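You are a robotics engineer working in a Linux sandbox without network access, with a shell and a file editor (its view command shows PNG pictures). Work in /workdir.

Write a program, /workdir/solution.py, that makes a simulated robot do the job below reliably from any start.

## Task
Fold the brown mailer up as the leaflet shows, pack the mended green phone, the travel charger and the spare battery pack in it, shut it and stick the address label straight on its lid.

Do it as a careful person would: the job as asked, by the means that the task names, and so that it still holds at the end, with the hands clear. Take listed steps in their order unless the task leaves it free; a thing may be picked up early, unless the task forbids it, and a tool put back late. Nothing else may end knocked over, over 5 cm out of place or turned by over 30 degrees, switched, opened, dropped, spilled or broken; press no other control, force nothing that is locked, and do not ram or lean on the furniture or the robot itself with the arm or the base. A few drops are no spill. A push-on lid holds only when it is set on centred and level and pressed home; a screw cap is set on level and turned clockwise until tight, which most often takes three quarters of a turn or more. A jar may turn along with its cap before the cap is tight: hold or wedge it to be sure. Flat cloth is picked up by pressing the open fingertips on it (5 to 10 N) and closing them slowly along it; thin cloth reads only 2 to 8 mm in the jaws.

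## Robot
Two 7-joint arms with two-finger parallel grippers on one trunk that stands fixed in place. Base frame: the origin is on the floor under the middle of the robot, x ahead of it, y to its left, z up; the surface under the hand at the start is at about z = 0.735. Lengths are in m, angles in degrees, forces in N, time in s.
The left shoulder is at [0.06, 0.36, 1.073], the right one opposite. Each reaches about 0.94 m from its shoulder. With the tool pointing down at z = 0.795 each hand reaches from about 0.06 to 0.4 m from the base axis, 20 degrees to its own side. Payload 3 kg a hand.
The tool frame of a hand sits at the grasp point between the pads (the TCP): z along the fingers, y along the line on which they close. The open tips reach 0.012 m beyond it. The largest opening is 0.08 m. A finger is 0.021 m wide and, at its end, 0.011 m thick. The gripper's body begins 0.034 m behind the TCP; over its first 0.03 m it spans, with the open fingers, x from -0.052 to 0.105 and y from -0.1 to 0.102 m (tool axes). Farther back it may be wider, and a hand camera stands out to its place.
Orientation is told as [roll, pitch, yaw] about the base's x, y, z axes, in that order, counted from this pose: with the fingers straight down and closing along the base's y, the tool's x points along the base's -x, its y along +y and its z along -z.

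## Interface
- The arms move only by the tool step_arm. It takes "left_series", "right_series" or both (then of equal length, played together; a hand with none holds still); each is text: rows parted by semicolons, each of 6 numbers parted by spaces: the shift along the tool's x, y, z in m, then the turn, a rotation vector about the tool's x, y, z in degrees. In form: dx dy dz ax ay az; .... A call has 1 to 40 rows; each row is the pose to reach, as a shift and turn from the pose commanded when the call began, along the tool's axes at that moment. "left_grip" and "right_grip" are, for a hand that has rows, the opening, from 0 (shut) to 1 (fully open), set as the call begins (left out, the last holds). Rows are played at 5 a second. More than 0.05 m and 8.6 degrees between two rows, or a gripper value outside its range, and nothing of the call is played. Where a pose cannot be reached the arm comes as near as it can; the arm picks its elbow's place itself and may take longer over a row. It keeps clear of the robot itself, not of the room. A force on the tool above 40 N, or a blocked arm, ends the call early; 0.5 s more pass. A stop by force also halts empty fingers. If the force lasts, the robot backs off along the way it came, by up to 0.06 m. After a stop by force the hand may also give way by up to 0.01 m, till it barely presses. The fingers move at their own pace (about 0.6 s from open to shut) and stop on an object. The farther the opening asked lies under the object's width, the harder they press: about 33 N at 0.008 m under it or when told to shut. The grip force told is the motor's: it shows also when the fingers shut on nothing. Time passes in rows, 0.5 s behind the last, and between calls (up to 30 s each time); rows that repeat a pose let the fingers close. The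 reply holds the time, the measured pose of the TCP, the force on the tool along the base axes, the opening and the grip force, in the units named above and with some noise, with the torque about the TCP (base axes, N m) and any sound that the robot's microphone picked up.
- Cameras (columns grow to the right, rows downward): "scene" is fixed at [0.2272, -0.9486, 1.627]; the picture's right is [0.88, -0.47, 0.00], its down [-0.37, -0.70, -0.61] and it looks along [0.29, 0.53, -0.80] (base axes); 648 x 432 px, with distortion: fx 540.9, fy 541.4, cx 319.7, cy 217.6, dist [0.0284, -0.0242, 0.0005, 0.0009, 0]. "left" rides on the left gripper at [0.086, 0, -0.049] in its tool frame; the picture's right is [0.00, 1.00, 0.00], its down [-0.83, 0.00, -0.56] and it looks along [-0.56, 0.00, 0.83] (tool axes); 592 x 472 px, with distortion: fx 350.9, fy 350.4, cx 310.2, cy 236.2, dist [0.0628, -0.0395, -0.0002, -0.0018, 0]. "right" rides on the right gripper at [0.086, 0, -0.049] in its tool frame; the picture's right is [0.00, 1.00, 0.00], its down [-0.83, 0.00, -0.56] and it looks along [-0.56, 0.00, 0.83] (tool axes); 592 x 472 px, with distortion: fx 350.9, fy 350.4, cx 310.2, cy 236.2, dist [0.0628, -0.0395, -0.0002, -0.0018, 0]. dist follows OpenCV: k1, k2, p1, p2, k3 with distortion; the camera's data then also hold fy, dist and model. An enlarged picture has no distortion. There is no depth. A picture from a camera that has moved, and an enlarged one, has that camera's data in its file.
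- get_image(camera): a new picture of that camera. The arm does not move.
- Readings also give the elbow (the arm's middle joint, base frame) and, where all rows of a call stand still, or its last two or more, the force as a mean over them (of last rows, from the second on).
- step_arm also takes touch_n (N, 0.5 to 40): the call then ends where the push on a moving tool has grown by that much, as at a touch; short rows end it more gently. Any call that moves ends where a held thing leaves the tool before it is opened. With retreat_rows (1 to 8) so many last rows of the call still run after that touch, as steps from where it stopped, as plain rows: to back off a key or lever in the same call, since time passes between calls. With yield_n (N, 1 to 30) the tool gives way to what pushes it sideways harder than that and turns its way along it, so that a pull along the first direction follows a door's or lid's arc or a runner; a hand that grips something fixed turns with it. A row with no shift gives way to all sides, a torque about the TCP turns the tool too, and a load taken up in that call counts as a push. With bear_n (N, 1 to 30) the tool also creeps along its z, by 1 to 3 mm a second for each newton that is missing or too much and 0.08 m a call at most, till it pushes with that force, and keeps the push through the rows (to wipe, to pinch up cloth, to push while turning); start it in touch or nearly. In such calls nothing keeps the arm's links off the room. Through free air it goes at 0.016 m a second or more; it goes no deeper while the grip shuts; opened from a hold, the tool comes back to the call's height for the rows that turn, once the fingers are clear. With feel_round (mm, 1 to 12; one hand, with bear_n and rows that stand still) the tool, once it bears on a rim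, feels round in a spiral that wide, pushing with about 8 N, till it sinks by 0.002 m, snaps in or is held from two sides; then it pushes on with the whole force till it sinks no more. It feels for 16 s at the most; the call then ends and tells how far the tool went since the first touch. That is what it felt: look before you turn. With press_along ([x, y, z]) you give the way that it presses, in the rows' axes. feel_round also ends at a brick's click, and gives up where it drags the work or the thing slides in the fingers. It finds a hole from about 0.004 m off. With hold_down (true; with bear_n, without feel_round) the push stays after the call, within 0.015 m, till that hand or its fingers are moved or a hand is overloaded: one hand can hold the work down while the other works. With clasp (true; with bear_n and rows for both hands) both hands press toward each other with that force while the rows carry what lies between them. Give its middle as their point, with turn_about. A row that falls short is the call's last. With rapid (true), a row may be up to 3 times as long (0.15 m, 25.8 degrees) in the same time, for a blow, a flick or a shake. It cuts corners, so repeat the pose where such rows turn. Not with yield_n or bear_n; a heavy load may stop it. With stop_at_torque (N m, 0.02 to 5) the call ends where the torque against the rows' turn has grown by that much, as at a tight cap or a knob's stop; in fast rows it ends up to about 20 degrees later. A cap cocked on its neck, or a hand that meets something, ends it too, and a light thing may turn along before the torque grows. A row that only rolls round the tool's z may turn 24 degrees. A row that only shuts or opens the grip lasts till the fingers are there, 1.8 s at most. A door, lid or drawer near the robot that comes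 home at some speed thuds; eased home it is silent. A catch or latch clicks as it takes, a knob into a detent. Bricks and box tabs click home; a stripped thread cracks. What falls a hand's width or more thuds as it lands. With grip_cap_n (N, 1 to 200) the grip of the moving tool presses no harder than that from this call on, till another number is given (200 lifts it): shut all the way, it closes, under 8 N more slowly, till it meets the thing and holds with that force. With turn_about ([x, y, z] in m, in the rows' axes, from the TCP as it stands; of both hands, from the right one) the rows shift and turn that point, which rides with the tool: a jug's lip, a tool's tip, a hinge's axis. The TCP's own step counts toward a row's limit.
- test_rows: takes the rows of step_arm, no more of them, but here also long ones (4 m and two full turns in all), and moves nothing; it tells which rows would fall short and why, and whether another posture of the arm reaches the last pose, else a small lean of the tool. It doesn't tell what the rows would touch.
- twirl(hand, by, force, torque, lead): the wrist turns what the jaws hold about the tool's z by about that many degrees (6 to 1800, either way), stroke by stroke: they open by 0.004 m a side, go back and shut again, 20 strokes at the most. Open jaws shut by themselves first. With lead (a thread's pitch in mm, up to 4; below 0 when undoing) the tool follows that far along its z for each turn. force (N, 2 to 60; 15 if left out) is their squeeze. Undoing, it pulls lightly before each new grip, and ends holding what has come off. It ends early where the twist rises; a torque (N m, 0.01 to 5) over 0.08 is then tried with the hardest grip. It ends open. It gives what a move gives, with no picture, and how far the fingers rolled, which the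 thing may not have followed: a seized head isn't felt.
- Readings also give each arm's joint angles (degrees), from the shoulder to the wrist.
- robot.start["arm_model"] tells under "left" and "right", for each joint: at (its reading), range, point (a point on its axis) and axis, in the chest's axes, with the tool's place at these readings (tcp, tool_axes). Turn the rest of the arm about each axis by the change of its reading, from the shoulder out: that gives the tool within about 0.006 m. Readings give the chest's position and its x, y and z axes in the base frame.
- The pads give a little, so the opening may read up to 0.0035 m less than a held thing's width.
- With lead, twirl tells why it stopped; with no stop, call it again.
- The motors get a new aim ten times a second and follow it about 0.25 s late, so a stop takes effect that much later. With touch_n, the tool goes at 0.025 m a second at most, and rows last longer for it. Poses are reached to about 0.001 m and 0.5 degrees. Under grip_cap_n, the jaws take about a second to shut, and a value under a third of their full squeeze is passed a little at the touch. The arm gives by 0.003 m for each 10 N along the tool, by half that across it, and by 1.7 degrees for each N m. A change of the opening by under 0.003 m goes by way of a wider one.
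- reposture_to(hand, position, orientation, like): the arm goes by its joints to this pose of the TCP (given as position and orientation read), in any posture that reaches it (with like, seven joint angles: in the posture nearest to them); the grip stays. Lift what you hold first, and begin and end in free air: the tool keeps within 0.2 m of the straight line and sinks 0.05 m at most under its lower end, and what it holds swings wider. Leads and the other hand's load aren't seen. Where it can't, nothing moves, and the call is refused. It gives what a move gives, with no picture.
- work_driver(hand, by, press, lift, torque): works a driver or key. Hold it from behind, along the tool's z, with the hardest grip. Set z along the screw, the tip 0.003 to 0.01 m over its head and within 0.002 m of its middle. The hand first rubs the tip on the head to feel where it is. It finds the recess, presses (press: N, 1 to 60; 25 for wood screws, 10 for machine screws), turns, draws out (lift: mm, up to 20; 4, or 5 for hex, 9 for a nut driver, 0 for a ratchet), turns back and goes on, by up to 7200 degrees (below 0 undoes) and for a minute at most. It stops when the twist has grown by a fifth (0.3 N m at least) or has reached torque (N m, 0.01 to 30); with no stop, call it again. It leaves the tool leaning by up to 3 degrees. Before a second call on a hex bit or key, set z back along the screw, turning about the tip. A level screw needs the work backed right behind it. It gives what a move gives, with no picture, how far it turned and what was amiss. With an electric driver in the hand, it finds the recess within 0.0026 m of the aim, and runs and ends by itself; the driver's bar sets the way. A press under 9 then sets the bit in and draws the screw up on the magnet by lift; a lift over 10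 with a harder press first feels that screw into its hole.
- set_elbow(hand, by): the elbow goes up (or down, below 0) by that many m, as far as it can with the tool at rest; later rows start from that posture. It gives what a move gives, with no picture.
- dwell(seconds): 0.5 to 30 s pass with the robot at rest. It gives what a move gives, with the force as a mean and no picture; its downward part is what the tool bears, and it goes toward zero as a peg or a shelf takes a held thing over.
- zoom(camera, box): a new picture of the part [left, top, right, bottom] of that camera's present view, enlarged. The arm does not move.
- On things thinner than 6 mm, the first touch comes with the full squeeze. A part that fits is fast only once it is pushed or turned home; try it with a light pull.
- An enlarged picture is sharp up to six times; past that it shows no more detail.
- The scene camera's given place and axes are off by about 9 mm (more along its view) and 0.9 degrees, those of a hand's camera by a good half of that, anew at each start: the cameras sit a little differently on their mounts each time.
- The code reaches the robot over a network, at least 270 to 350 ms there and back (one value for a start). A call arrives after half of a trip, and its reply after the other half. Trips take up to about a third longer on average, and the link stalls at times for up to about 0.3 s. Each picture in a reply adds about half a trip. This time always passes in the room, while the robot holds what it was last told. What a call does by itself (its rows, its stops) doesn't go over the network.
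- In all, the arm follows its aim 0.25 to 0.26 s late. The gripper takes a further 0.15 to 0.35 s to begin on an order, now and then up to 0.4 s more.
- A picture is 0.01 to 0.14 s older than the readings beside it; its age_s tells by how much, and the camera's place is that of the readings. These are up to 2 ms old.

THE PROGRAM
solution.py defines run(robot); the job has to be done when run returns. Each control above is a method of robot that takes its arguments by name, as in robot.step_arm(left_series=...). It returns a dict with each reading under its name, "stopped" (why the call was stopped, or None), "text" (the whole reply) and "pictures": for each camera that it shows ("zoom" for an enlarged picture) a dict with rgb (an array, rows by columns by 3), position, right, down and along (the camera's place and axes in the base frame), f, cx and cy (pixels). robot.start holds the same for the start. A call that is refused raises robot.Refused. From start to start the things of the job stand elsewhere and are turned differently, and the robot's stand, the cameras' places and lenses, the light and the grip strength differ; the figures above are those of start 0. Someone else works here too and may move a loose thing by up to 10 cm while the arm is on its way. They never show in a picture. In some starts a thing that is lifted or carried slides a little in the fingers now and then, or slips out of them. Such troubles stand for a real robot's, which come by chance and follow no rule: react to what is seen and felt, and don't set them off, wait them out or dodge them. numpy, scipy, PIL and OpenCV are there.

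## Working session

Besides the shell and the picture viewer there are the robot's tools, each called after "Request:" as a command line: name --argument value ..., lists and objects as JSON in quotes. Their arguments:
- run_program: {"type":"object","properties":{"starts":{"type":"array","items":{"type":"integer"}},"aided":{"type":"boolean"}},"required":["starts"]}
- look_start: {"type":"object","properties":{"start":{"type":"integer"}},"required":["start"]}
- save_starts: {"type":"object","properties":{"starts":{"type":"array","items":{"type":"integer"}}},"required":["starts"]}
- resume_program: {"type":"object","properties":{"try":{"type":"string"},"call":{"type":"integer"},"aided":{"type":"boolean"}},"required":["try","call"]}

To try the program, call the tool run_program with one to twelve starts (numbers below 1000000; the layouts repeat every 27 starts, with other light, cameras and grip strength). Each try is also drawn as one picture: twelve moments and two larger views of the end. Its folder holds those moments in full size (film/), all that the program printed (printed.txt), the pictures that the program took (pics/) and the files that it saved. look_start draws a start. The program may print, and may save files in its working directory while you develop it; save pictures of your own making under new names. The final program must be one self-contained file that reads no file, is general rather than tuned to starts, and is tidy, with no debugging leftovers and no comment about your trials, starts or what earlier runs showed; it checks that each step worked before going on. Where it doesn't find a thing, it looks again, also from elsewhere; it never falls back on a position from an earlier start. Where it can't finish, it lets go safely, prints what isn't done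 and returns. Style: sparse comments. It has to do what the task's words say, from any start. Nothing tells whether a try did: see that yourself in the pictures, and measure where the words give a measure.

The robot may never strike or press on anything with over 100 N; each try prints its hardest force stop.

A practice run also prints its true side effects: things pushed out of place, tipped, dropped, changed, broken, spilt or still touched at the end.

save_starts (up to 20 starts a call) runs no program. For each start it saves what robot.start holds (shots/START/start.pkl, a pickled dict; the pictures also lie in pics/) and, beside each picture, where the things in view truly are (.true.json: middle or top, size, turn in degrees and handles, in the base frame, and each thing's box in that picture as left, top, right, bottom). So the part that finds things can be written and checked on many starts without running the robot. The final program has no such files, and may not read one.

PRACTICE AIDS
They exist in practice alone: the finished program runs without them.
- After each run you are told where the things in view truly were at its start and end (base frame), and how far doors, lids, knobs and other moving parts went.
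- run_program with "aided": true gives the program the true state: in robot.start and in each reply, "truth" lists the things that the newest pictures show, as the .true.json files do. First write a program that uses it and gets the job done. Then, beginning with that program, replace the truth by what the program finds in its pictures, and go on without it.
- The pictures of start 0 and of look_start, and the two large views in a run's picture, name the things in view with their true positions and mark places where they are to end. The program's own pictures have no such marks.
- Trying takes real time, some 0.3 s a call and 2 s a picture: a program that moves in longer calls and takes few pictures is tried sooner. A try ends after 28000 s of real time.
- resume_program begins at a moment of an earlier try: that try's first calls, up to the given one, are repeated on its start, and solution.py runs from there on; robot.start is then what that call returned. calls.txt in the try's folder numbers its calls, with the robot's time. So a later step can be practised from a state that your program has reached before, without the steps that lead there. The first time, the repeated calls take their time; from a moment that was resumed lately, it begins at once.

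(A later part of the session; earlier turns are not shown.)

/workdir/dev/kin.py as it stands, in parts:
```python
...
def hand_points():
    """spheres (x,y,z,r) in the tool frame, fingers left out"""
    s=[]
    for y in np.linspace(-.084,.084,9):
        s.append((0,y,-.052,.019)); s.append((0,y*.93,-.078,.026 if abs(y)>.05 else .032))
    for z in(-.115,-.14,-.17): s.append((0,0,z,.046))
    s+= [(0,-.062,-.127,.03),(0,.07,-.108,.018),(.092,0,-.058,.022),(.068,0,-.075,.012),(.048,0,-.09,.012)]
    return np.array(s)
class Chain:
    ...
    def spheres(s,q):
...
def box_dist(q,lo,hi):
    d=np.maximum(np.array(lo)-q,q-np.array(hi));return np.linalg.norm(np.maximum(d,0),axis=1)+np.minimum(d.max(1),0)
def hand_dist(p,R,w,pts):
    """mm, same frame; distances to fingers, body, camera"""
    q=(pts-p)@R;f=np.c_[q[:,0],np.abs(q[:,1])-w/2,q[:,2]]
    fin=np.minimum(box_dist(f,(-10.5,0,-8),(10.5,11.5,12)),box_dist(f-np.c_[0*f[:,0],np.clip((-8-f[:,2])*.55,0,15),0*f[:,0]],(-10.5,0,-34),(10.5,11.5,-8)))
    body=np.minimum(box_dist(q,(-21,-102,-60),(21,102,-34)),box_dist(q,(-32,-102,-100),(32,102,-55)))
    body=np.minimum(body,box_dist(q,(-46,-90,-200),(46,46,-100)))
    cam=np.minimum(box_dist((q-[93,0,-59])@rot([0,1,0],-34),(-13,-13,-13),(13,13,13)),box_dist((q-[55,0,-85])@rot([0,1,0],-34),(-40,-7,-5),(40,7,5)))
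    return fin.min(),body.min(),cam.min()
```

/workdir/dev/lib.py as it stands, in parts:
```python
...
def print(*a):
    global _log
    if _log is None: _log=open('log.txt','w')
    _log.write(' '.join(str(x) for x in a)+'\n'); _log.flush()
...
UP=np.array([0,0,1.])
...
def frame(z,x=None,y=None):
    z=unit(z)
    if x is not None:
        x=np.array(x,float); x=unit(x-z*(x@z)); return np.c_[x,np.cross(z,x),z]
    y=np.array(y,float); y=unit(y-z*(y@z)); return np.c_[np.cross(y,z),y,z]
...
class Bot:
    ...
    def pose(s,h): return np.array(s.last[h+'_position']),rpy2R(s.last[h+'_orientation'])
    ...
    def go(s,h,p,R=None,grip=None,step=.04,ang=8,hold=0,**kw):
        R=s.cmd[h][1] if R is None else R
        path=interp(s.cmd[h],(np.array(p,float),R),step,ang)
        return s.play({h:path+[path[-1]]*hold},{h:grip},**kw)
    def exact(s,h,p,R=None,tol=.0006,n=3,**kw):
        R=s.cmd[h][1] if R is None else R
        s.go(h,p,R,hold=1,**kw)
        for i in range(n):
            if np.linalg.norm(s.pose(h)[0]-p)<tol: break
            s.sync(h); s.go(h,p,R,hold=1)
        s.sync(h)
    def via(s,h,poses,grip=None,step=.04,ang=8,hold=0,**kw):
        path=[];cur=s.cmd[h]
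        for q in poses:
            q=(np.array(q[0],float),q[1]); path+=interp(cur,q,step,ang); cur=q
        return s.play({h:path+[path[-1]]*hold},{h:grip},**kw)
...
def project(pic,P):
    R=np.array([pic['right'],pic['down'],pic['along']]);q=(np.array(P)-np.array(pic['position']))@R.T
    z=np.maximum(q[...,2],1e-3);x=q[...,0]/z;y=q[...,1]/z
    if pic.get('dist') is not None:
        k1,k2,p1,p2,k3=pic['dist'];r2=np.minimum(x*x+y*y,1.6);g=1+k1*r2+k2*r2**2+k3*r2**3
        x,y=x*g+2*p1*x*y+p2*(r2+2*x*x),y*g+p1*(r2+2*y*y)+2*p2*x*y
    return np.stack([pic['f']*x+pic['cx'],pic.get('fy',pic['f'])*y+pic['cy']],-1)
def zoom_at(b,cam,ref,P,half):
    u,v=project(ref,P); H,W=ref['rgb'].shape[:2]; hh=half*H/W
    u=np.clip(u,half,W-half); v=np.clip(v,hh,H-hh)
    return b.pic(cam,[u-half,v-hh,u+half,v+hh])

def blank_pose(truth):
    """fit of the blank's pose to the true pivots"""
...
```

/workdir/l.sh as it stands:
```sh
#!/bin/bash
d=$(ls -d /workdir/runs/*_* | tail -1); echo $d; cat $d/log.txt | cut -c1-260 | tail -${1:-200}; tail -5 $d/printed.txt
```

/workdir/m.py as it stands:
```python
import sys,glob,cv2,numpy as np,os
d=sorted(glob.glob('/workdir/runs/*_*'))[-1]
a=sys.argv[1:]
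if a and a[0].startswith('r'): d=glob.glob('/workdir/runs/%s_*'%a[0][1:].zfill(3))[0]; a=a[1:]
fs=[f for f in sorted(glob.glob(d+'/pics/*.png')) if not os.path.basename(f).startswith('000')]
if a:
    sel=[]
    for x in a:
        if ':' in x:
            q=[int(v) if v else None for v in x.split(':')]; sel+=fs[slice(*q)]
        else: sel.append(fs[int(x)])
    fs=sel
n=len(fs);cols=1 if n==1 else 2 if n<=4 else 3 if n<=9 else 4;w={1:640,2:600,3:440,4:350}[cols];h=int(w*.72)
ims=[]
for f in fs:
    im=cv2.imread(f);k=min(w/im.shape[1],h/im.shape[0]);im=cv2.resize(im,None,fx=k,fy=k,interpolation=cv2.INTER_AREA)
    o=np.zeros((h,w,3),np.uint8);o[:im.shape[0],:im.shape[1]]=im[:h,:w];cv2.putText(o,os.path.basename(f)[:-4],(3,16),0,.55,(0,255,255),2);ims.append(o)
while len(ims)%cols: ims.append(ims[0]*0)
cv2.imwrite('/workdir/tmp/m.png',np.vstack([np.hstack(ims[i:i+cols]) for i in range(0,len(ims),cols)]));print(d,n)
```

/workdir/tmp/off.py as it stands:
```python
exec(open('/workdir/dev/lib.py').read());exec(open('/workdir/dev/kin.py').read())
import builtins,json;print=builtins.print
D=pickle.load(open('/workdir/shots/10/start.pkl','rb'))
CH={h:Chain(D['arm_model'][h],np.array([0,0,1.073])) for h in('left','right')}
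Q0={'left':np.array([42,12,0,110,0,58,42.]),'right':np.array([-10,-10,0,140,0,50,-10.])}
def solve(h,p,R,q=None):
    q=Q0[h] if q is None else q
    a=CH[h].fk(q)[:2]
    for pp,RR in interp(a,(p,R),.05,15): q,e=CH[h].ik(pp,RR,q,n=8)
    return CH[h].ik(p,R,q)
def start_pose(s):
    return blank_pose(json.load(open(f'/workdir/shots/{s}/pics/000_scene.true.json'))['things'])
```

Request:
run_program --starts '[10]'

```text
start 10: the program ran to its end; ended at 18 s after 14 calls; force stops 0; side effects: none; picture: runs/011_start10/film.png
truly, at the start (base frame, m): brown mailer middle [0.437, -0.342, 0.738], turned -99.0 degrees; mended green phone middle [0.349, -0.674, 0.743], turned -160.0 degrees; brown mailer inside top [0.441, -0.343, 0.74], turned -99.0 degrees; travel charger middle [0.482, -0.625, 0.745], turned 124.0 degrees; spare battery pack middle [0.575, -0.665, 0.743], turned -141.0 degrees; address label middle [0.458, 0.022, 0.81], turned -89.0 degrees; label feeder middle [0.501, 0.023, 0.772], turned -89.0 degrees; brown mailer right inner wall middle [0.406, -0.53, 0.738], turned to -0.0 degrees (shut 90.0, open 0.0); brown mailer right wall top middle [0.411, -0.498, 0.738], turned to -0.0 degrees (shut 90.0, open 0.0); brown mailer left inner wall middle [0.468, -0.154, 0.738], turned to -0.0 degrees (shut 90.0, open 0.0); brown mailer right front ear middle [0.339, -0.44, 0.738], turned to -0.0 degrees (shut 90.0, open 0.0); brown mailer right outer wall middle [0.417, -0.464, 0.738], turned to -0.0 degrees (shut 90.0, open 0.0); brown mailer left wall top middle [0.462, -0.186, 0.738], turned to -0.0 degrees (shut 90.0, open 0.0); brown mailer left outer wall middle [0.457, -0.22, 0.738], turned to -0.0 degrees (shut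 90.0, open 0.0); brown mailer right back ear middle [0.498, -0.466, 0.738], turned to 0.0 degrees (shut 90.0, open 0.0); brown mailer left front ear middle [0.376, -0.218, 0.738], turned to -0.0 degrees (shut 90.0, open 0.0)
truly, at the end (base frame, m): brown mailer middle [0.437, -0.342, 0.738], turned -99.0 degrees; mended green phone middle [0.349, -0.674, 0.743], turned -160.0 degrees; brown mailer inside top [0.441, -0.343, 0.74], turned -99.0 degrees; travel charger middle [0.482, -0.625, 0.745], turned 124.0 degrees; spare battery pack middle [0.575, -0.665, 0.743], turned -141.0 degrees; address label middle [0.458, 0.022, 0.81], turned -89.0 degrees; label feeder middle [0.501, 0.023, 0.772], turned -89.0 degrees; brown mailer left inner wall middle [0.468, -0.154, 0.738], turned to -0.0 degrees (shut 90.0, open 0.0); brown mailer left wall top middle [0.462, -0.186, 0.738], turned to -0.0 degrees (shut 90.0, open 0.0); brown mailer left outer wall middle [0.457, -0.22, 0.738], turned to -0.0 degrees (shut 90.0, open 0.0); brown mailer left back ear middle [0.535, -0.244, 0.738], turned to 0.0 degrees (shut 90.0, open 0.0); brown mailer left front ear middle [0.376, -0.218, 0.738], turned to -0.0 degrees (shut 90.0, open 0.0); thumb nut middle [0.415, 0.155, 0.744], turned 90.0 degrees; pressure plate middle [0.555, 0.17, 0.749], turned -90.0 degrees; brown mailer left lid wing middle [0.614, -0.266, 0.738], turned to 0.0 degrees (shut 90.0, open 0.0); thumb nut middle [0.34, 0.155, 0.744], turned 90.0 degrees
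truly, parts that move: brown mailer right inner wall turns from 90 (shut) to 0 (open) degrees: -0 at the start, -0 to -0 on the way, -0 at the end; brown mailer right wall top turns from 90 (shut) to 0 (open) degrees: -0 at the start, -0 to -0 on the way, -0 at the end; brown mailer left inner wall turns from 90 (shut) to 0 (open) degrees: -0 at the start, -0 to -0 on the way, -0 at the end; brown mailer right front ear turns from 90 (shut) to 0 (open) degrees: -0 at the start, -0 to -0 on the way, -0 at the end; brown mailer right outer wall turns from 90 (shut) to 0 (open) degrees: -0 at the start, -0 to -0 on the way, -0 at the end; brown mailer left wall top turns from 90 (shut) to 0 (open) degrees: -0 at the start, -0 to -0 on the way, -0 at the end; brown mailer left outer wall turns from 90 (shut) to 0 (open) degrees: -0 at the start, -0 to -0 on the way, -0 at the end; brown mailer right back ear turns from 90 (shut) to 0 (open) degrees: 0 at the start, 0 to 0 on the way, 0 at the end
```

```bash
cd /workdir; ./l.sh; cat > tmp/t2.py <<'E'
exec(open('tmp/off.py').read())
import glob
out=pickle.load(open(glob.glob('runs/011*/hand.pkl')[0],'rb'))
rows=[[],[]]
for ref,z,z2,r in out:
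    for k,pic in enumerate((z,z2)):
        im=pic['rgb'][:,:,::-1].copy()
        if k==0:
            for x in CH['left'].spheres(np.array(r['left_joint angles'])):
                u=project(pic,x[:3]);d=(x[:3]-pic['position'])@np.array(pic['along'])
                if d>.05: cv2.circle(im,tuple(int(v) for v in u),int(pic['f']*x[3]/d),(0,0,255),1)
        rows[k].append(cv2.resize(im,None,fx=.8,fy=.8))
cv2.imwrite('tmp/a.png',np.vstack([np.hstack(r) for r in rows]))
E
python3 tmp/t2.py
```

```text
/workdir/runs/011_start10
#2 t=1.1 left [ 0.4985 -0.049   0.9988] err [-1.5  1.  -1.2] 0.1 F [0.7 0.5 0.9] w 0.0236 
#3 t=4.9 right [ 0.5004 -0.3607  1.1242] err [0.4 0.6 0.3] 0.3 F [0.7 0.5 0.6] w 0.0802 
#4 t=6.3 left [ 0.4985 -0.0492  0.9989] err [-1.5  0.8 -1.1] 0.0 F [-0.5 -0.6  0.5] w 0.0236 
#8 t=11.4 left [ 0.499  -0.0501  1.    ] err [-1.  -0.1  0. ] 0.1 F [ 0.3  0.3 -1.2] w 0.0236 
#12 t=16.4 left [ 0.4995 -0.0496  1.0002] err [-0.5  0.4  0.2] 0.1 F [-0.3  0.1  0.5] w 0.0236 
```

View /workdir/tmp/a.png

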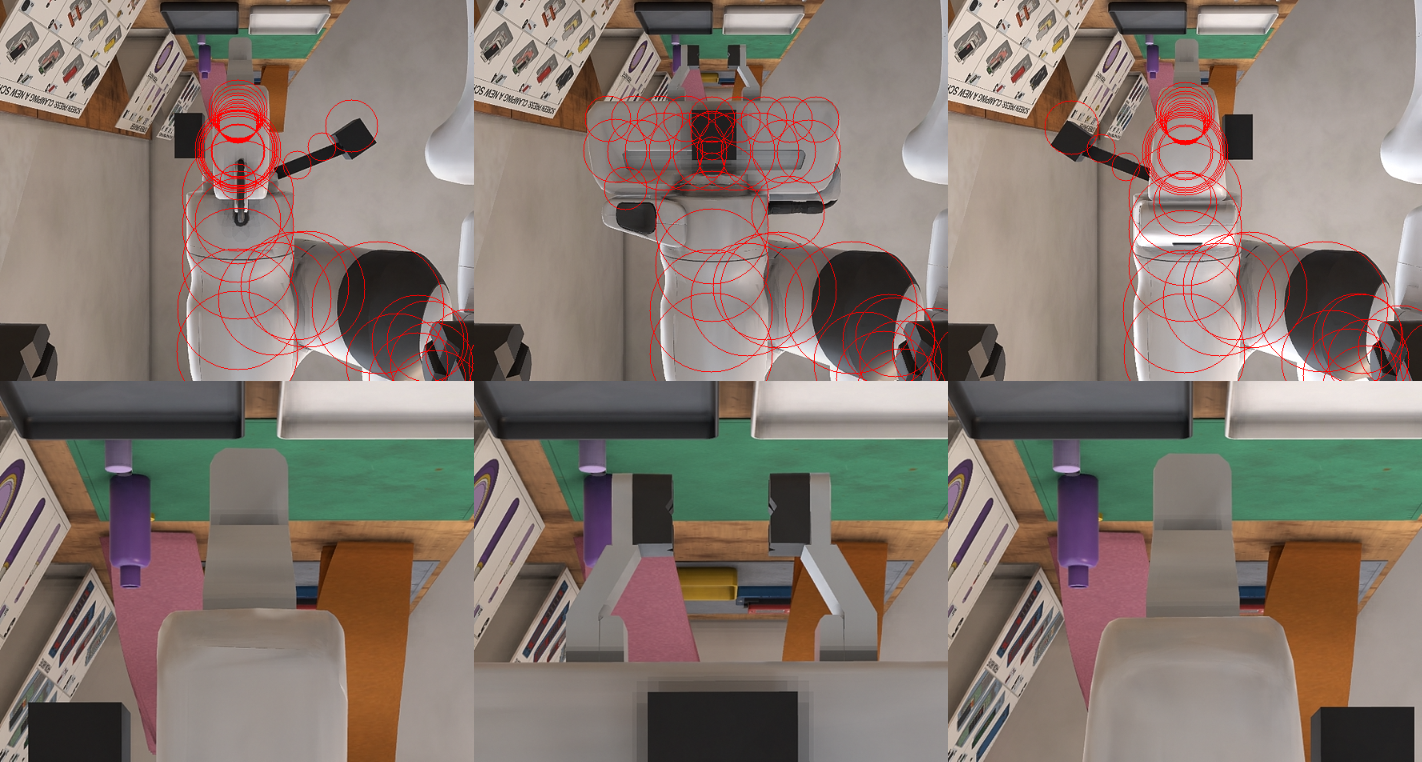

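```bash
cd /workdir; python3 - <<'E'
s=open('dev/kin.py').read()
s=s.replace("(.048,0,-.09,.012)]","(.048,0,-.09,.012),(-.04,0,-.052,.022),(-.04,0,-.066,.022)]")
s=s.replace("    cam=np.minimum(box_dist((q-[93","    body=np.minimum(body,box_dist(q,(-52,-18,-77),(-20,18,-40)))\n    cam=np.minimum(box_dist((q-[93")
open('dev/kin.py','w').write(s)
E
cat > dev/e3.py <<'E'
def run(robot):
    b=Bot(robot); t0=time.time()
    c,M=blank_pose(robot.start['truth'])
    W=lambda x,y,z:c+M@np.array([x,y,z])/1000
    L=lambda p:M.T@(p-c)*1000
    sc=robot.start['pictures']['scene']
    RL=M@frame([0,-.5,-1],x=[0,1,0])
    b.go('left',W(20,40,150),RL,grip=1)
    b.go('left',W(20,40,25),RL,hold=1)
    b.go('left',W(20,40,5),RL,touch_n=3,step=.005)
    b.go('left',b.cmd['left'][0],bear_n=25,hold_down=True,hold=5,press_along=list(RL.T@-UP))
    RR=M@frame([0,0,-1],x=[0,-1,0])
    b.go('right',W(25,-130,120),RR,grip=0)
    b.exact('right',W(25,-130,20),RR,n=1)
    b.go('right',W(25,-130,5),touch_n=2,step=.005)
    p=b.cmd['right'][0]
    b.go('right',p+M@[0,.02,0],touch_n=4,step=.004)
    pa=list(RR.T@M@[0,1,0])
    b.go('right',b.cmd['right'][0],bear_n=9,press_along=pa,hold=4)
    def rep(n=0):
        print('   ',L(b.pose('right')[0]),M.T@b.last.get('right_mean force',[0,0,0]))
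        zoom_at(b,'scene',sc,W(0,-80,20),70)
    rep()
    def arc(a):
        a=np.radians(a); return M@np.array([0,-60.4*np.cos(a),60.4*np.sin(a)])/1000
    for a0,a1,F in((0,12,9),(12,24,8),(24,40,6),(40,56,4)):
        p=b.cmd['right'][0]
        b.via('right',[(p+arc(a)-arc(a0),RR) for a in np.linspace(a0,a1,5)[1:]],bear_n=F,press_along=pa,hold=2)
        rep()
    def at(a,r=42,tilt=0):
        a=np.radians(a)
        y=-51.3-r*np.cos(a)-1.5*np.sin(a); z=r*np.sin(a)-1.5*np.cos(a)
        R=M@frame([0,np.tan(np.radians(tilt)),-1],x=[0,-1,0])
        return W(25,y,z)-R@[-.0105,0,.012],R
    b.via('right',[at(60,50),at(60,42,15)],step=.004,hold=4); rep()
    prev=60
    for a,back in((60,20),(90,40),(115,60)):
        b.via('right',[at(x,42,15) for x in np.arange(prev,a+1,5)],hold=5); rep()
        b.via('right',[at(x,42,15) for x in np.arange(a,back-1,-5)],hold=5); rep()
        prev=back
    b.go('right',b.cmd['right'][0]+M@[0,-.04,.08])
    robot.dwell(seconds=10); rep()
E
cat dev/lib.py dev/e3.py > solution.py
```

```text
(no output)
```

Request:
run_program --starts '[12]' --aided true

```text
start 12: the program ran to its end; ended at 72 s after 36 calls; force stops 0; side effects: pk box is still touched; picture: runs/012_start12/film.png
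truly, at the start (base frame, m): brown mailer middle [0.45, -0.431, 0.738], turned 28.0 degrees; mended green phone middle [0.413, -0.694, 0.743], turned -163.0 degrees; brown mailer inside top [0.448, -0.428, 0.74], turned 28.0 degrees; travel charger middle [0.598, -0.73, 0.745], turned 116.0 degrees; spare battery pack middle [0.702, -0.656, 0.743], turned -77.0 degrees; address label middle [0.446, -0.033, 0.81], turned -87.0 degrees; brown mailer front wall middle [0.489, -0.503, 0.738], turned to 0.0 degrees (shut 90.0, open 0.0); brown mailer left front ear middle [0.389, -0.555, 0.738], turned to -0.0 degrees (shut 90.0, open 0.0); label feeder middle [0.489, -0.031, 0.772], turned -87.0 degrees; brown mailer left outer wall middle [0.341, -0.49, 0.738], turned to -0.0 degrees (shut 90.0, open 0.0); brown mailer right front ear middle [0.587, -0.449, 0.738], turned to -0.0 degrees (shut 90.0, open 0.0); brown mailer left wall top middle [0.311, -0.506, 0.738], turned to -0.0 degrees (shut 90.0, open 0.0); brown mailer back wall middle [0.411, -0.359, 0.738], turned to -0.0 degrees (shut 90.0, open 0.0); brown mailer left inner wall middle [0.282, -0.522, 0.738], turned to -0.0 degrees (shut 90.0, open 0.0); brown mailer right outer wall middle [0.559, -0.372, 0.738], turned to -0.0 degrees (shut 90.0, open 0.0); brown mailer left back ear middle [0.313, -0.414, 0.738], turned to 0.0 degrees (shut 90.0, open 0.0)
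truly, at the end (base frame, m): brown mailer middle [0.451, -0.433, 0.738], turned 28.0 degrees; mended green phone middle [0.413, -0.694, 0.743], turned -163.0 degrees; brown mailer inside top [0.449, -0.429, 0.74], turned 28.0 degrees; travel charger middle [0.598, -0.73, 0.745], turned 116.0 degrees; spare battery pack middle [0.702, -0.656, 0.743], turned -77.0 degrees; address label middle [0.446, -0.033, 0.81], turned -87.0 degrees; brown mailer back wall middle [0.412, -0.36, 0.738], turned to 0.0 degrees (shut 90.0, open 0.0); brown mailer right back ear middle [0.512, -0.309, 0.739], turned to 0.1 degrees (shut 90.0, open 0.0); brown mailer right outer wall middle [0.56, -0.374, 0.739], turned to 0.1 degrees (shut 90.0, open 0.0); brown mailer front wall middle [0.489, -0.505, 0.739], turned to 0.7 degrees (shut 90.0, open 0.0); brown mailer lid middle [0.374, -0.29, 0.739], turned to -0.0 degrees (shut 90.0, open 0.0); brown mailer left back ear middle [0.314, -0.415, 0.739], turned to 0.0 degrees (shut 90.0, open 0.0); brown mailer right wall top middle [0.59, -0.358, 0.739], turned to -0.0 degrees (shut 90.0, open 0.0); brown mailer right lid wing middle [0.466, -0.24, 0.739], turned to 0.0 degrees (shut 90.0, open 0.0); brown mailer left outer wall middle [0.341, -0.491, 0.739], turned to 0.0 degrees (shut 90.0, open 0.0); brown mailer right front ear middle [0.588, -0.451, 0.739], turned to -0.0 degrees (shut 90.0, open 0.0)
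truly, parts that move: brown mailer front wall turns from 90 (shut) to 0 (open) degrees: 0 at the start, 0 to 0.8 on the way, 0.7 at the end; brown mailer left front ear turns from 90 (shut) to 0 (open) degrees: -0 at the start, -0 to -0 on the way, -0 at the end; brown mailer left outer wall turns from 90 (shut) to 0 (open) degrees: -0 at the start, -0 to -0 on the way, 0 at the end; brown mailer right front ear turns from 90 (shut) to 0 (open) degrees: -0 at the start, -0 to -0 on the way, -0 at the end; brown mailer left wall top turns from 90 (shut) to 0 (open) degrees: -0 at the start, -0 to -0 on the way, -0 at the end; brown mailer back wall turns from 90 (shut) to 0 (open) degrees: -0 at the start, -0 to 0.1 on the way, 0 at the end; brown mailer left inner wall turns from 90 (shut) to 0 (open) degrees: -0 at the start, -0 to -0 on the way, -0 at the end; brown mailer right outer wall turns from 90 (shut) to 0 (open) degrees: -0 at the start, -0 to 0.1 on the way, 0.1 at the end
```

```bash
cd /workdir; ./l.sh | cut -c1-130; python3 m.py 2:11
```

```text
/workdir/runs/012_start12
#2 t=2.8 left [ 0.4502 -0.3873  0.8894] err [ 1.3 -1.   0.9] 0.4 F [-1.1  0.7 -0.6] w 0.0802 
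#3 t=4.6 left [ 0.4499 -0.3864  0.7647] err [ 1.  -0.1  1.2] 0.3 F [-0.1 -0.1  0. ] w 0.0802 
#4 t=6.2 left [ 0.4496 -0.3866  0.7555] err [ 0.7 -0.3 12. ] 0.3 F [ 0.4 -0.5  1.3] w 0.0802 stopped in row 4 (left hand): touch
#5 t=8.2 left [ 0.4496 -0.3869  0.755 ] err [ 0.  -0.3 -0.5] 0.3 F [-5.8 12.9 24.5] w 0.0802 
#6 t=12.0 right [ 0.5332 -0.5335  0.8583] err [-0.6  0.2 -0.2] 0.1 F [-0.1 -0.3  0.7] w 0.0002 
#7 t=13.6 right [ 0.533  -0.533   0.7585] err [-0.8  0.7 -0. ] 0.2 F [ 0.8 -0.5  0. ] w 0.0002 
#8 t=14.7 right [ 0.5341 -0.5339  0.7588] err [ 0.3 -0.2  0.3] 0.3 F [ 0.3 -1.2  0.2] w 0.0002 
#9 t=16.4 right [ 0.5337 -0.5342  0.7488] err [-0.1 -0.5  5.3] 0.0 F [ 0.7 -0.6  1.6] w 0.0002 stopped in row 4 (right hand): touc
#10 t=17.8 right [ 0.5317 -0.5301  0.7489] err [  7.5 -13.5   0.1] 0.0 F [-0.2  0.9  1.6] w 0.0002 stopped in row 3 (right hand): 
#11 t=19.6 right [ 0.5299 -0.5285  0.7493] err [-1.8  1.6  0.4] 0.6 F [ 4.2 -7.6  0. ] w 0.0002 
    [  24.0558 -123.5928   10.8   ] [-0.0272 -7.2964  0.34  ]
  pic #12 scene BW=0 FW=0 LBE=0 LFE=-0 L=-0 RBE=0 RFE=0 RLW=-0 ROW=0 RWT=-0 [([0.45, -0.432, 0.738], 28.0, 0)]
#13 t=22.0 right [ 0.5253 -0.5186  0.7611] err [-4.   8.7 -0.8] 0.7 F [-0.6 -0.2 -0.1] w 0.0002 
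    [  24.6903 -112.6947   22.6   ] [-0.0093 -0.1653  0.22  ]
  pic #14 scene BW=0 FW=1 LBE=0 LFE=-0 L=-0 RBE=0 RFE=0 RLW=-0 ROW=0 RWT=-0 [([0.451, -0.432, 0.738], 28.0, 0)]
#15 t=24.4 right [ 0.5158 -0.5001  0.7739] err [-7.7 15.1  0.8] 0.2 F [-1.2  0.1  1.1] w 0.0002 
    [ 25.0796 -91.9018  35.4   ] [ 0.2585  0.2698 -0.02  ]
  pic #16 scene BW=0 FW=1 LBE=0 LFE=-0 L=-0 RBE=0 RFE=0 RLW=-0 ROW=0 RWT=-0 [([0.451, -0.432, 0.738], 28.0, 0)]
#17 t=26.9 right [ 0.5076 -0.4875  0.7901] err [-4.   4.8  1.9] 1.2 F [ 0.  -0.7 -0.2] w 0.0002 the right forearm leant on somethi
    [ 23.8212 -76.9212  51.6   ] [-0.4882 -0.169   0.13  ]
  pic #18 scene BW=0 FW=1 LBE=0 LFE=-0 L=-0 RBE=0 RFE=0 RLW=-0 ROW=0 RWT=-0 [([0.451, -0.432, 0.738], 28.0, 0)]
#19 t=28.5 right [ 0.5061 -0.4865  0.7913] err [  4.4 -10.  -10. ] 0.7 F [-0.3  0.4 -0.3] w 0.0002 the right forearm leant on some
    [ 22.9733 -75.3303  52.8   ] [0. 0. 0.]
  pic #20 scene BW=0 FW=1 LBE=0 LFE=-0 L=-0 RBE=0 RFE=0 RLW=-0 ROW=0 RWT=-0 [([0.451, -0.432, 0.738], 28.0, 0)]
#21 t=32.6 right [ 0.5134 -0.4955  0.7819] err [ 0.1  0.2 -1.1] 0.2 F [ 0.1  0.4 -0.8] w 0.0002 the left wrist leant on something,
    [ 25.1431 -86.7137  43.4   ] [ 0.3216  0.1337 -0.21  ]
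  pic #22 scene BW=0 FW=1 LBE=0 LFE=-0 L=-0 RBE=0 RFE=0 RLW=-0 ROW=0 RWT=-0 [([0.451, -0.432, 0.738], 28.0, 0)]
#23 t=35.1 right [ 0.5141 -0.4955  0.7814] err [ 0.8  0.2 -1.6] 0.2 F [0.7 0.1 0.3] w 0.0002 hardest press of base, trunk or arm s
    [ 25.7597 -87.0451  42.9   ] [-0.1632 -0.0712  0.02  ]
  pic #24 scene BW=0 FW=1 LBE=0 LFE=-0 L=-0 RBE=0 RFE=0 RLW=-0 ROW=0 RWT=-0 [([0.451, -0.432, 0.738], 28.0, 0)]
#25 t=39.1 right [ 0.5214 -0.5111  0.7589] err [-0.3  0.2 -1.4] 0.2 F [ 0.2  0.6 -0.5] w 0.0002 hardest press of base, trunk or ar
    [  24.8053 -104.2421   20.4   ] [ 0.0644 -0.0914 -0.03  ]
  pic #26 scene BW=0 FW=1 LBE=0 LFE=-0 L=-0 RBE=0 RFE=0 RLW=-0 ROW=0 RWT=-0 [([0.451, -0.432, 0.738], 28.0, 0)]
#27 t=44.3 right [ 0.5033 -0.477   0.7881] err [-0.2  0.4 -1.3] 0.2 F [-0.1 -0.1  0. ] w 0.0002 hardest press of base, trunk or ar
    [ 25.004  -65.6367  49.6   ] [ 0.1728 -0.0588  0.    ]
  pic #28 scene BW=0 FW=1 LBE=0 LFE=-0 L=-0 RBE=0 RFE=0 RLW=-0 ROW=0 RWT=-0 [([0.451, -0.433, 0.738], 28.0, 0)]
#29 t=48.9 right [ 0.5184 -0.5047  0.7722] err [-0.1  0.5 -1. ] 0.2 F [-0.1  0.1 -0.2] w 0.0002 hardest press of base, trunk or ar
    [ 25.1923 -97.1845  33.7   ] [ 0.0452  0.1687 -0.18  ]
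  pic #30 scene BW=0 FW=1 LBE=0 LFE=-0 L=-0 RBE=0 RFE=-0 RLW=-0 ROW=0 RWT=-0 [([0.451, -0.433, 0.738], 28.0, 0)]
#31 t=54.3 right [ 0.4947 -0.4615  0.7852] err [-0.3  0.1 -0.9] 0.2 F [-1.2 -0.5 -0.2] w 0.0002 hardest press of base, trunk or ar
    [ 24.766  -47.9123  46.7   ] [-0.0284 -0.0529  0.09  ]
  pic #32 scene BW=0 FW=1 LBE=0 LFE=-0 L=-0 RBE=0 RFE=-0 RLW=-0 ROW=0 RWT=-0 [([0.451, -0.433, 0.738], 28.0, 0)]
#33 t=58.9 right [ 0.5135 -0.4948  0.7819] err [ 0.2  0.9 -1.1] 0.2 F [-0.1 -0.3  0.1] w 0.0002 hardest press of base, trunk or ar
    [ 25.5626 -86.1444  43.4   ] [ 0.0312 -0.0054 -0.17  ]
  pic #34 scene BW=0 FW=1 LBE=0 LFE=-0 L=-0 RBE=0 RFE=-0 RLW=-0 ROW=0 RWT=-0 [([0.451, -0.433, 0.738], 28.0, 0)]
#35 t=60.7 right [ 0.5313 -0.5297  0.8628] err [-1.   1.2 -0.2] 0.1 F [ 1.  -1.4  0.2] w 0.0002 hardest press of base, trunk or ar
    [  24.7209 -125.3126  124.3   ] [0. 0. 0.]
  pic #37 scene BW=0 FW=1 LBE=0 LOW=0 L=-0 RBE=0 RFE=-0 RLW=0 ROW=0 RWT=-0 [([0.451, -0.433, 0.738], 28.0, 0)]
/workdir/runs/012_start12 9
```

```bash
cd /workdir && ls -la . dev tmp runs && cat dev/lib.py
```

```text
.:
total 48
drwxr-xr-x  8 agent agent 4096 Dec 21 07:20 .
drwxr-xr-x 22 root  root  4096 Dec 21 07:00 ..
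drwxr-xr-x  2 agent agent 4096 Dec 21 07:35 dev
-rwxr-xr-x  1 agent agent  132 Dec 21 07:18 l.sh
-rw-r--r--  1 agent agent 1025 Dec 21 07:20 m.py
drwxr-xr-x  2 agent agent 4096 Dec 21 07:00 pics
drwxr-xr-x 13 agent agent 4096 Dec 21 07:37 runs
drwxr-xr-x 22 agent agent 4096 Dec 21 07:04 shots
-rw-r--r--  1 agent agent 7729 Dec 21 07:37 solution.py
drwxr-xr-x  3 agent agent 4096 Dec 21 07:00 start0
drwxr-xr-x  2 agent agent 4096 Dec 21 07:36 tmp

dev:
total 40
drwxr-xr-x 2 agent agent 4096 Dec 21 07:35 .
drwxr-xr-x 8 agent agent 4096 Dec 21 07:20 ..
-rw-r--r-- 1 agent agent 1233 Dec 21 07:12 e1.py
-rw-r--r-- 1 agent agent 1244 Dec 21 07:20 e2.py
-rw-r--r-- 1 agent agent 1905 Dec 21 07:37 e3.py
-rw-r--r-- 1 agent agent  615 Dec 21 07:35 e4.py
-rw-r--r-- 1 agent agent 5483 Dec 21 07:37 kin.py
-rw-r--r-- 1 agent agent 5824 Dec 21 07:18 lib.py

runs:
total 52
drwxr-xr-x 13 agent agent 4096 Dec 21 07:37 .
drwxr-xr-x  8 agent agent 4096 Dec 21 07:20 ..
drwxr-xr-x  4 agent agent 4096 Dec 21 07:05 002_start0
drwxr-xr-x  4 agent agent 4096 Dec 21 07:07 003_start0
drwxr-xr-x  4 agent agent 4096 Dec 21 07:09 004_start0
drwxr-xr-x  4 agent agent 4096 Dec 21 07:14 005_start10
drwxr-xr-x  4 agent agent 4096 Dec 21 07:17 006_start10
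drwxr-xr-x  4 agent agent 4096 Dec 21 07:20 007_start15
drwxr-xr-x  4 agent agent 4096 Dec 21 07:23 008_start15
drwxr-xr-x  4 agent agent 4096 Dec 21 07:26 009_start12
drwxr-xr-x  4 agent agent 4096 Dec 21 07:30 010_start12
drwxr-xr-x  4 agent agent 4096 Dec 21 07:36 011_start10
drwxr-xr-x  4 agent agent 4096 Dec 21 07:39 012_start12

tmp:
total 18876
drwxr-xr-x 2 agent agent    4096 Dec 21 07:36 .
drwxr-xr-x 8 agent agent    4096 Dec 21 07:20 ..
-rw-r--r-- 1 agent agent 1538218 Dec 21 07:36 a.png
-rw-r--r-- 1 agent agent 1343361 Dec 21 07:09 leaf1.png
-rw-r--r-- 1 agent agent 2014985 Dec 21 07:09 leaf2.png
-rw-r--r-- 1 agent agent    1022 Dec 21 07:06 lib0.py
-rw-r--r-- 1 agent agent 1374296 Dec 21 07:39 m.png
-rw-r--r-- 1 agent agent     637 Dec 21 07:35 off.py
-rw-r--r-- 1 agent agent 1166179 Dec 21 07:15 outl.png
-rw-r--r-- 1 agent agent     964 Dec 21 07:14 outl.py
-rw-r--r-- 1 agent agent    1192 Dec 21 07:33 ov.py
-rw-r--r-- 1 agent agent 3243395 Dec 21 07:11 rect.png
-rw-r--r-- 1 agent agent    1487 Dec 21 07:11 rect.py
-rw-r--r-- 1 agent agent     847 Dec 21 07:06 sheet.py
-rw-r--r-- 1 agent agent 2530840 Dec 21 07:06 sheet0.png
-rw-r--r-- 1 agent agent 2607554 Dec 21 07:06 sheet1.png
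-rw-r--r-- 1 agent agent 2573888 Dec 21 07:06 sheet2.png
-rw-r--r-- 1 agent agent  882228 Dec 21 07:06 sheet3.png
-rw-r--r-- 1 agent agent     808 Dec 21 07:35 t1.py
-rw-r--r-- 1 agent agent     616 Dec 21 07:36 t2.py
import numpy as np, cv2, time, pickle
from scipy.spatial.transform import Rotation as Rot
np.set_printoptions(precision=4,suppress=True,linewidth=200)
_log=None
def print(*a):
    global _log
    if _log is None: _log=open('log.txt','w')
    _log.write(' '.join(str(x) for x in a)+'\n'); _log.flush()
def short(k): return ''.join(w[0] for w in k.replace('brown mailer ','').split()).upper()
R0=np.diag([-1.,1.,-1.])
UP=np.array([0,0,1.])
def rpy2R(o): return Rot.from_euler('xyz',o,degrees=True).as_matrix()@R0
def R2rpy(R): return Rot.from_matrix(R@R0.T).as_euler('xyz',degrees=True)
def rot(axis,deg):
    a=np.array(axis,float); return Rot.from_rotvec(a/np.linalg.norm(a)*deg,degrees=True).as_matrix()
def Rz(d): return rot(UP,d)
def unit(v):
    v=np.array(v,float); return v/np.linalg.norm(v)
def frame(z,x=None,y=None):
    z=unit(z)
    if x is not None:
        x=np.array(x,float); x=unit(x-z*(x@z)); return np.c_[x,np.cross(z,x),z]
    y=np.array(y,float); y=unit(y-z*(y@z)); return np.c_[np.cross(y,z),y,z]
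def interp(a,b,step=.04,ang=8):
    rv=Rot.from_matrix(a[1].T@b[1]).as_rotvec(degrees=True)
    n=int(max(1,np.ceil(np.linalg.norm(b[0]-a[0])/step),np.ceil(np.linalg.norm(rv)/ang)))
    return [(a[0]+(b[0]-a[0])*k/n,a[1]@Rot.from_rotvec(rv*k/n,degrees=True).as_matrix()) for k in range(1,n+1)]
class Bot:
    def __init__(s,robot):
        s.r=robot; s.last=robot.start; s.verbose=True
        s.cmd={h:s.pose(h) for h in('left','right')}
    def pose(s,h): return np.array(s.last[h+'_position']),rpy2R(s.last[h+'_orientation'])
    def force(s,h): return np.array(s.last[h+'_force'])
    def sync(s,h): s.cmd[h]=s.pose(h)
    def rows(s,h,poses):
        p0,Ra=s.cmd[h]
        return ';'.join(' '.join('%.5f'%v for v in np.r_[Ra.T@(p-p0),Rot.from_matrix(Ra.T@R).as_rotvec(degrees=True)]) for p,R in poses)
    def play(s,paths,grip={},**kw):
        n=max(len(v) for v in paths.values())
        paths={h:v+[v[-1]]*(n-len(v)) for h,v in paths.items()}
        for i in range(0,n,40):
            a={h+'_series':s.rows(h,v[i:i+40]) for h,v in paths.items()}
            if i==0: a.update({h+'_grip':g for h,g in grip.items() if g is not None})
            s.last=s.r.step_arm(**a,**kw)
            for h,v in paths.items(): s.cmd[h]=v[i:i+40][-1]
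            if s.last['stopped'] or 'bear_n' in kw:
                for h in paths: s.sync(h)
            if s.verbose:
                for h,v in paths.items():
                    p,R=s.pose(h)
                    print('#%d t=%.1f'%(s.r._n,s.last['time']),h,p,'err',np.round((p-v[i:i+40][-1][0])*1000,1),'%.1f'%np.linalg.norm(Rot.from_matrix(R.T@v[i:i+40][-1][1]).as_rotvec(degrees=True)),'F',s.force(h),'w',s.last[h+'_gripper_width'],s.extra().replace('the force on the tool changed by as much as was asked; the commanded pose now lies on the row\'s line, as far along as the tool got','touch'))
            if s.last['stopped']: break
        return s.last
    def extra(s):
        return ' | '.join(l for l in s.last['text'].split('\n') if not l.startswith(('time','left_','right_','chest','left joints','right joints')))
    def go(s,h,p,R=None,grip=None,step=.04,ang=8,hold=0,**kw):
        R=s.cmd[h][1] if R is None else R
        path=interp(s.cmd[h],(np.array(p,float),R),step,ang)
        return s.play({h:path+[path[-1]]*hold},{h:grip},**kw)
    def exact(s,h,p,R=None,tol=.0006,n=3,**kw):
        R=s.cmd[h][1] if R is None else R
        s.go(h,p,R,hold=1,**kw)
        for i in range(n):
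            if np.linalg.norm(s.pose(h)[0]-p)<tol: break
            s.sync(h); s.go(h,p,R,hold=1)
        s.sync(h)
    def via(s,h,poses,grip=None,step=.04,ang=8,hold=0,**kw):
        path=[];cur=s.cmd[h]
        for q in poses:
            q=(np.array(q[0],float),q[1]); path+=interp(cur,q,step,ang); cur=q
        return s.play({h:path+[path[-1]]*hold},{h:grip},**kw)
    def pic(s,cam,box=None,show=True):
        r=s.r.get_image(camera=cam) if box is None else s.r.zoom(camera=cam,box=[float(v) for v in box])
        if 'truth' in r:
            s.truth={t['name']:t for t in r['truth']}
            if show: print('  pic #%d'%s.r._n,cam,' '.join('%s=%.0f'%(short(k),t['now']) for k,t in sorted(s.truth.items()) if 'now' in t),[(t['centre'],t['yaw'],t['tilt']) for k,t in s.truth.items() if k=='brown mailer'])
        return list(r['pictures'].values())[0]
def project(pic,P):
    R=np.array([pic['right'],pic['down'],pic['along']]);q=(np.array(P)-np.array(pic['position']))@R.T
    z=np.maximum(q[...,2],1e-3);x=q[...,0]/z;y=q[...,1]/z
    if pic.get('dist') is not None:
        k1,k2,p1,p2,k3=pic['dist'];r2=np.minimum(x*x+y*y,1.6);g=1+k1*r2+k2*r2**2+k3*r2**3
        x,y=x*g+2*p1*x*y+p2*(r2+2*x*x),y*g+p1*(r2+2*y*y)+2*p2*x*y
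    return np.stack([pic['f']*x+pic['cx'],pic.get('fy',pic['f'])*y+pic['cy']],-1)
def zoom_at(b,cam,ref,P,half):
    u,v=project(ref,P); H,W=ref['rgb'].shape[:2]; hh=half*H/W
    u=np.clip(u,half,W-half); v=np.clip(v,hh,H-hh)
    return b.pic(cam,[u-half,v-hh,u+half,v+hh])

def blank_pose(truth):
    """fit of the blank's pose to the true pivots"""
    piv={'back wall':(0,51.3),'front wall':(0,-51.3),'lid':(0,112.2),'tuck flap':(0,212.2)}
    for n,g in(('left',-1),('right',1)):
        piv.update({n+' back ear':(g*90,82.7),n+' front ear':(g*90,-82.7),n+' inner wall':(g*161.1,0),n+' wall top':(g*154.4,0),n+' outer wall':(g*93.3,0),n+' lid wing':(g*82,160.7)})
    T={t['name']:t for t in truth}; m=T['brown mailer']
    A=[(0,0)];B=[m['centre'][:2]]
    for k,v in piv.items():
        if 'brown mailer '+k in T: A.append(v);B.append(T['brown mailer '+k]['pivot'][:2])
    A=np.array(A)/1000;B=np.array(B)
    a=(A-A.mean(0))@[1,1j];bb=(B-B.mean(0))@[1,1j]
    yaw=np.degrees(np.angle((bb*a.conj()).sum())) if len(A)>3 else m['yaw']
    M=Rz(yaw); c=B.mean(0)-M[:2,:2]@A.mean(0)
    return np.r_[c,.7385],M
```

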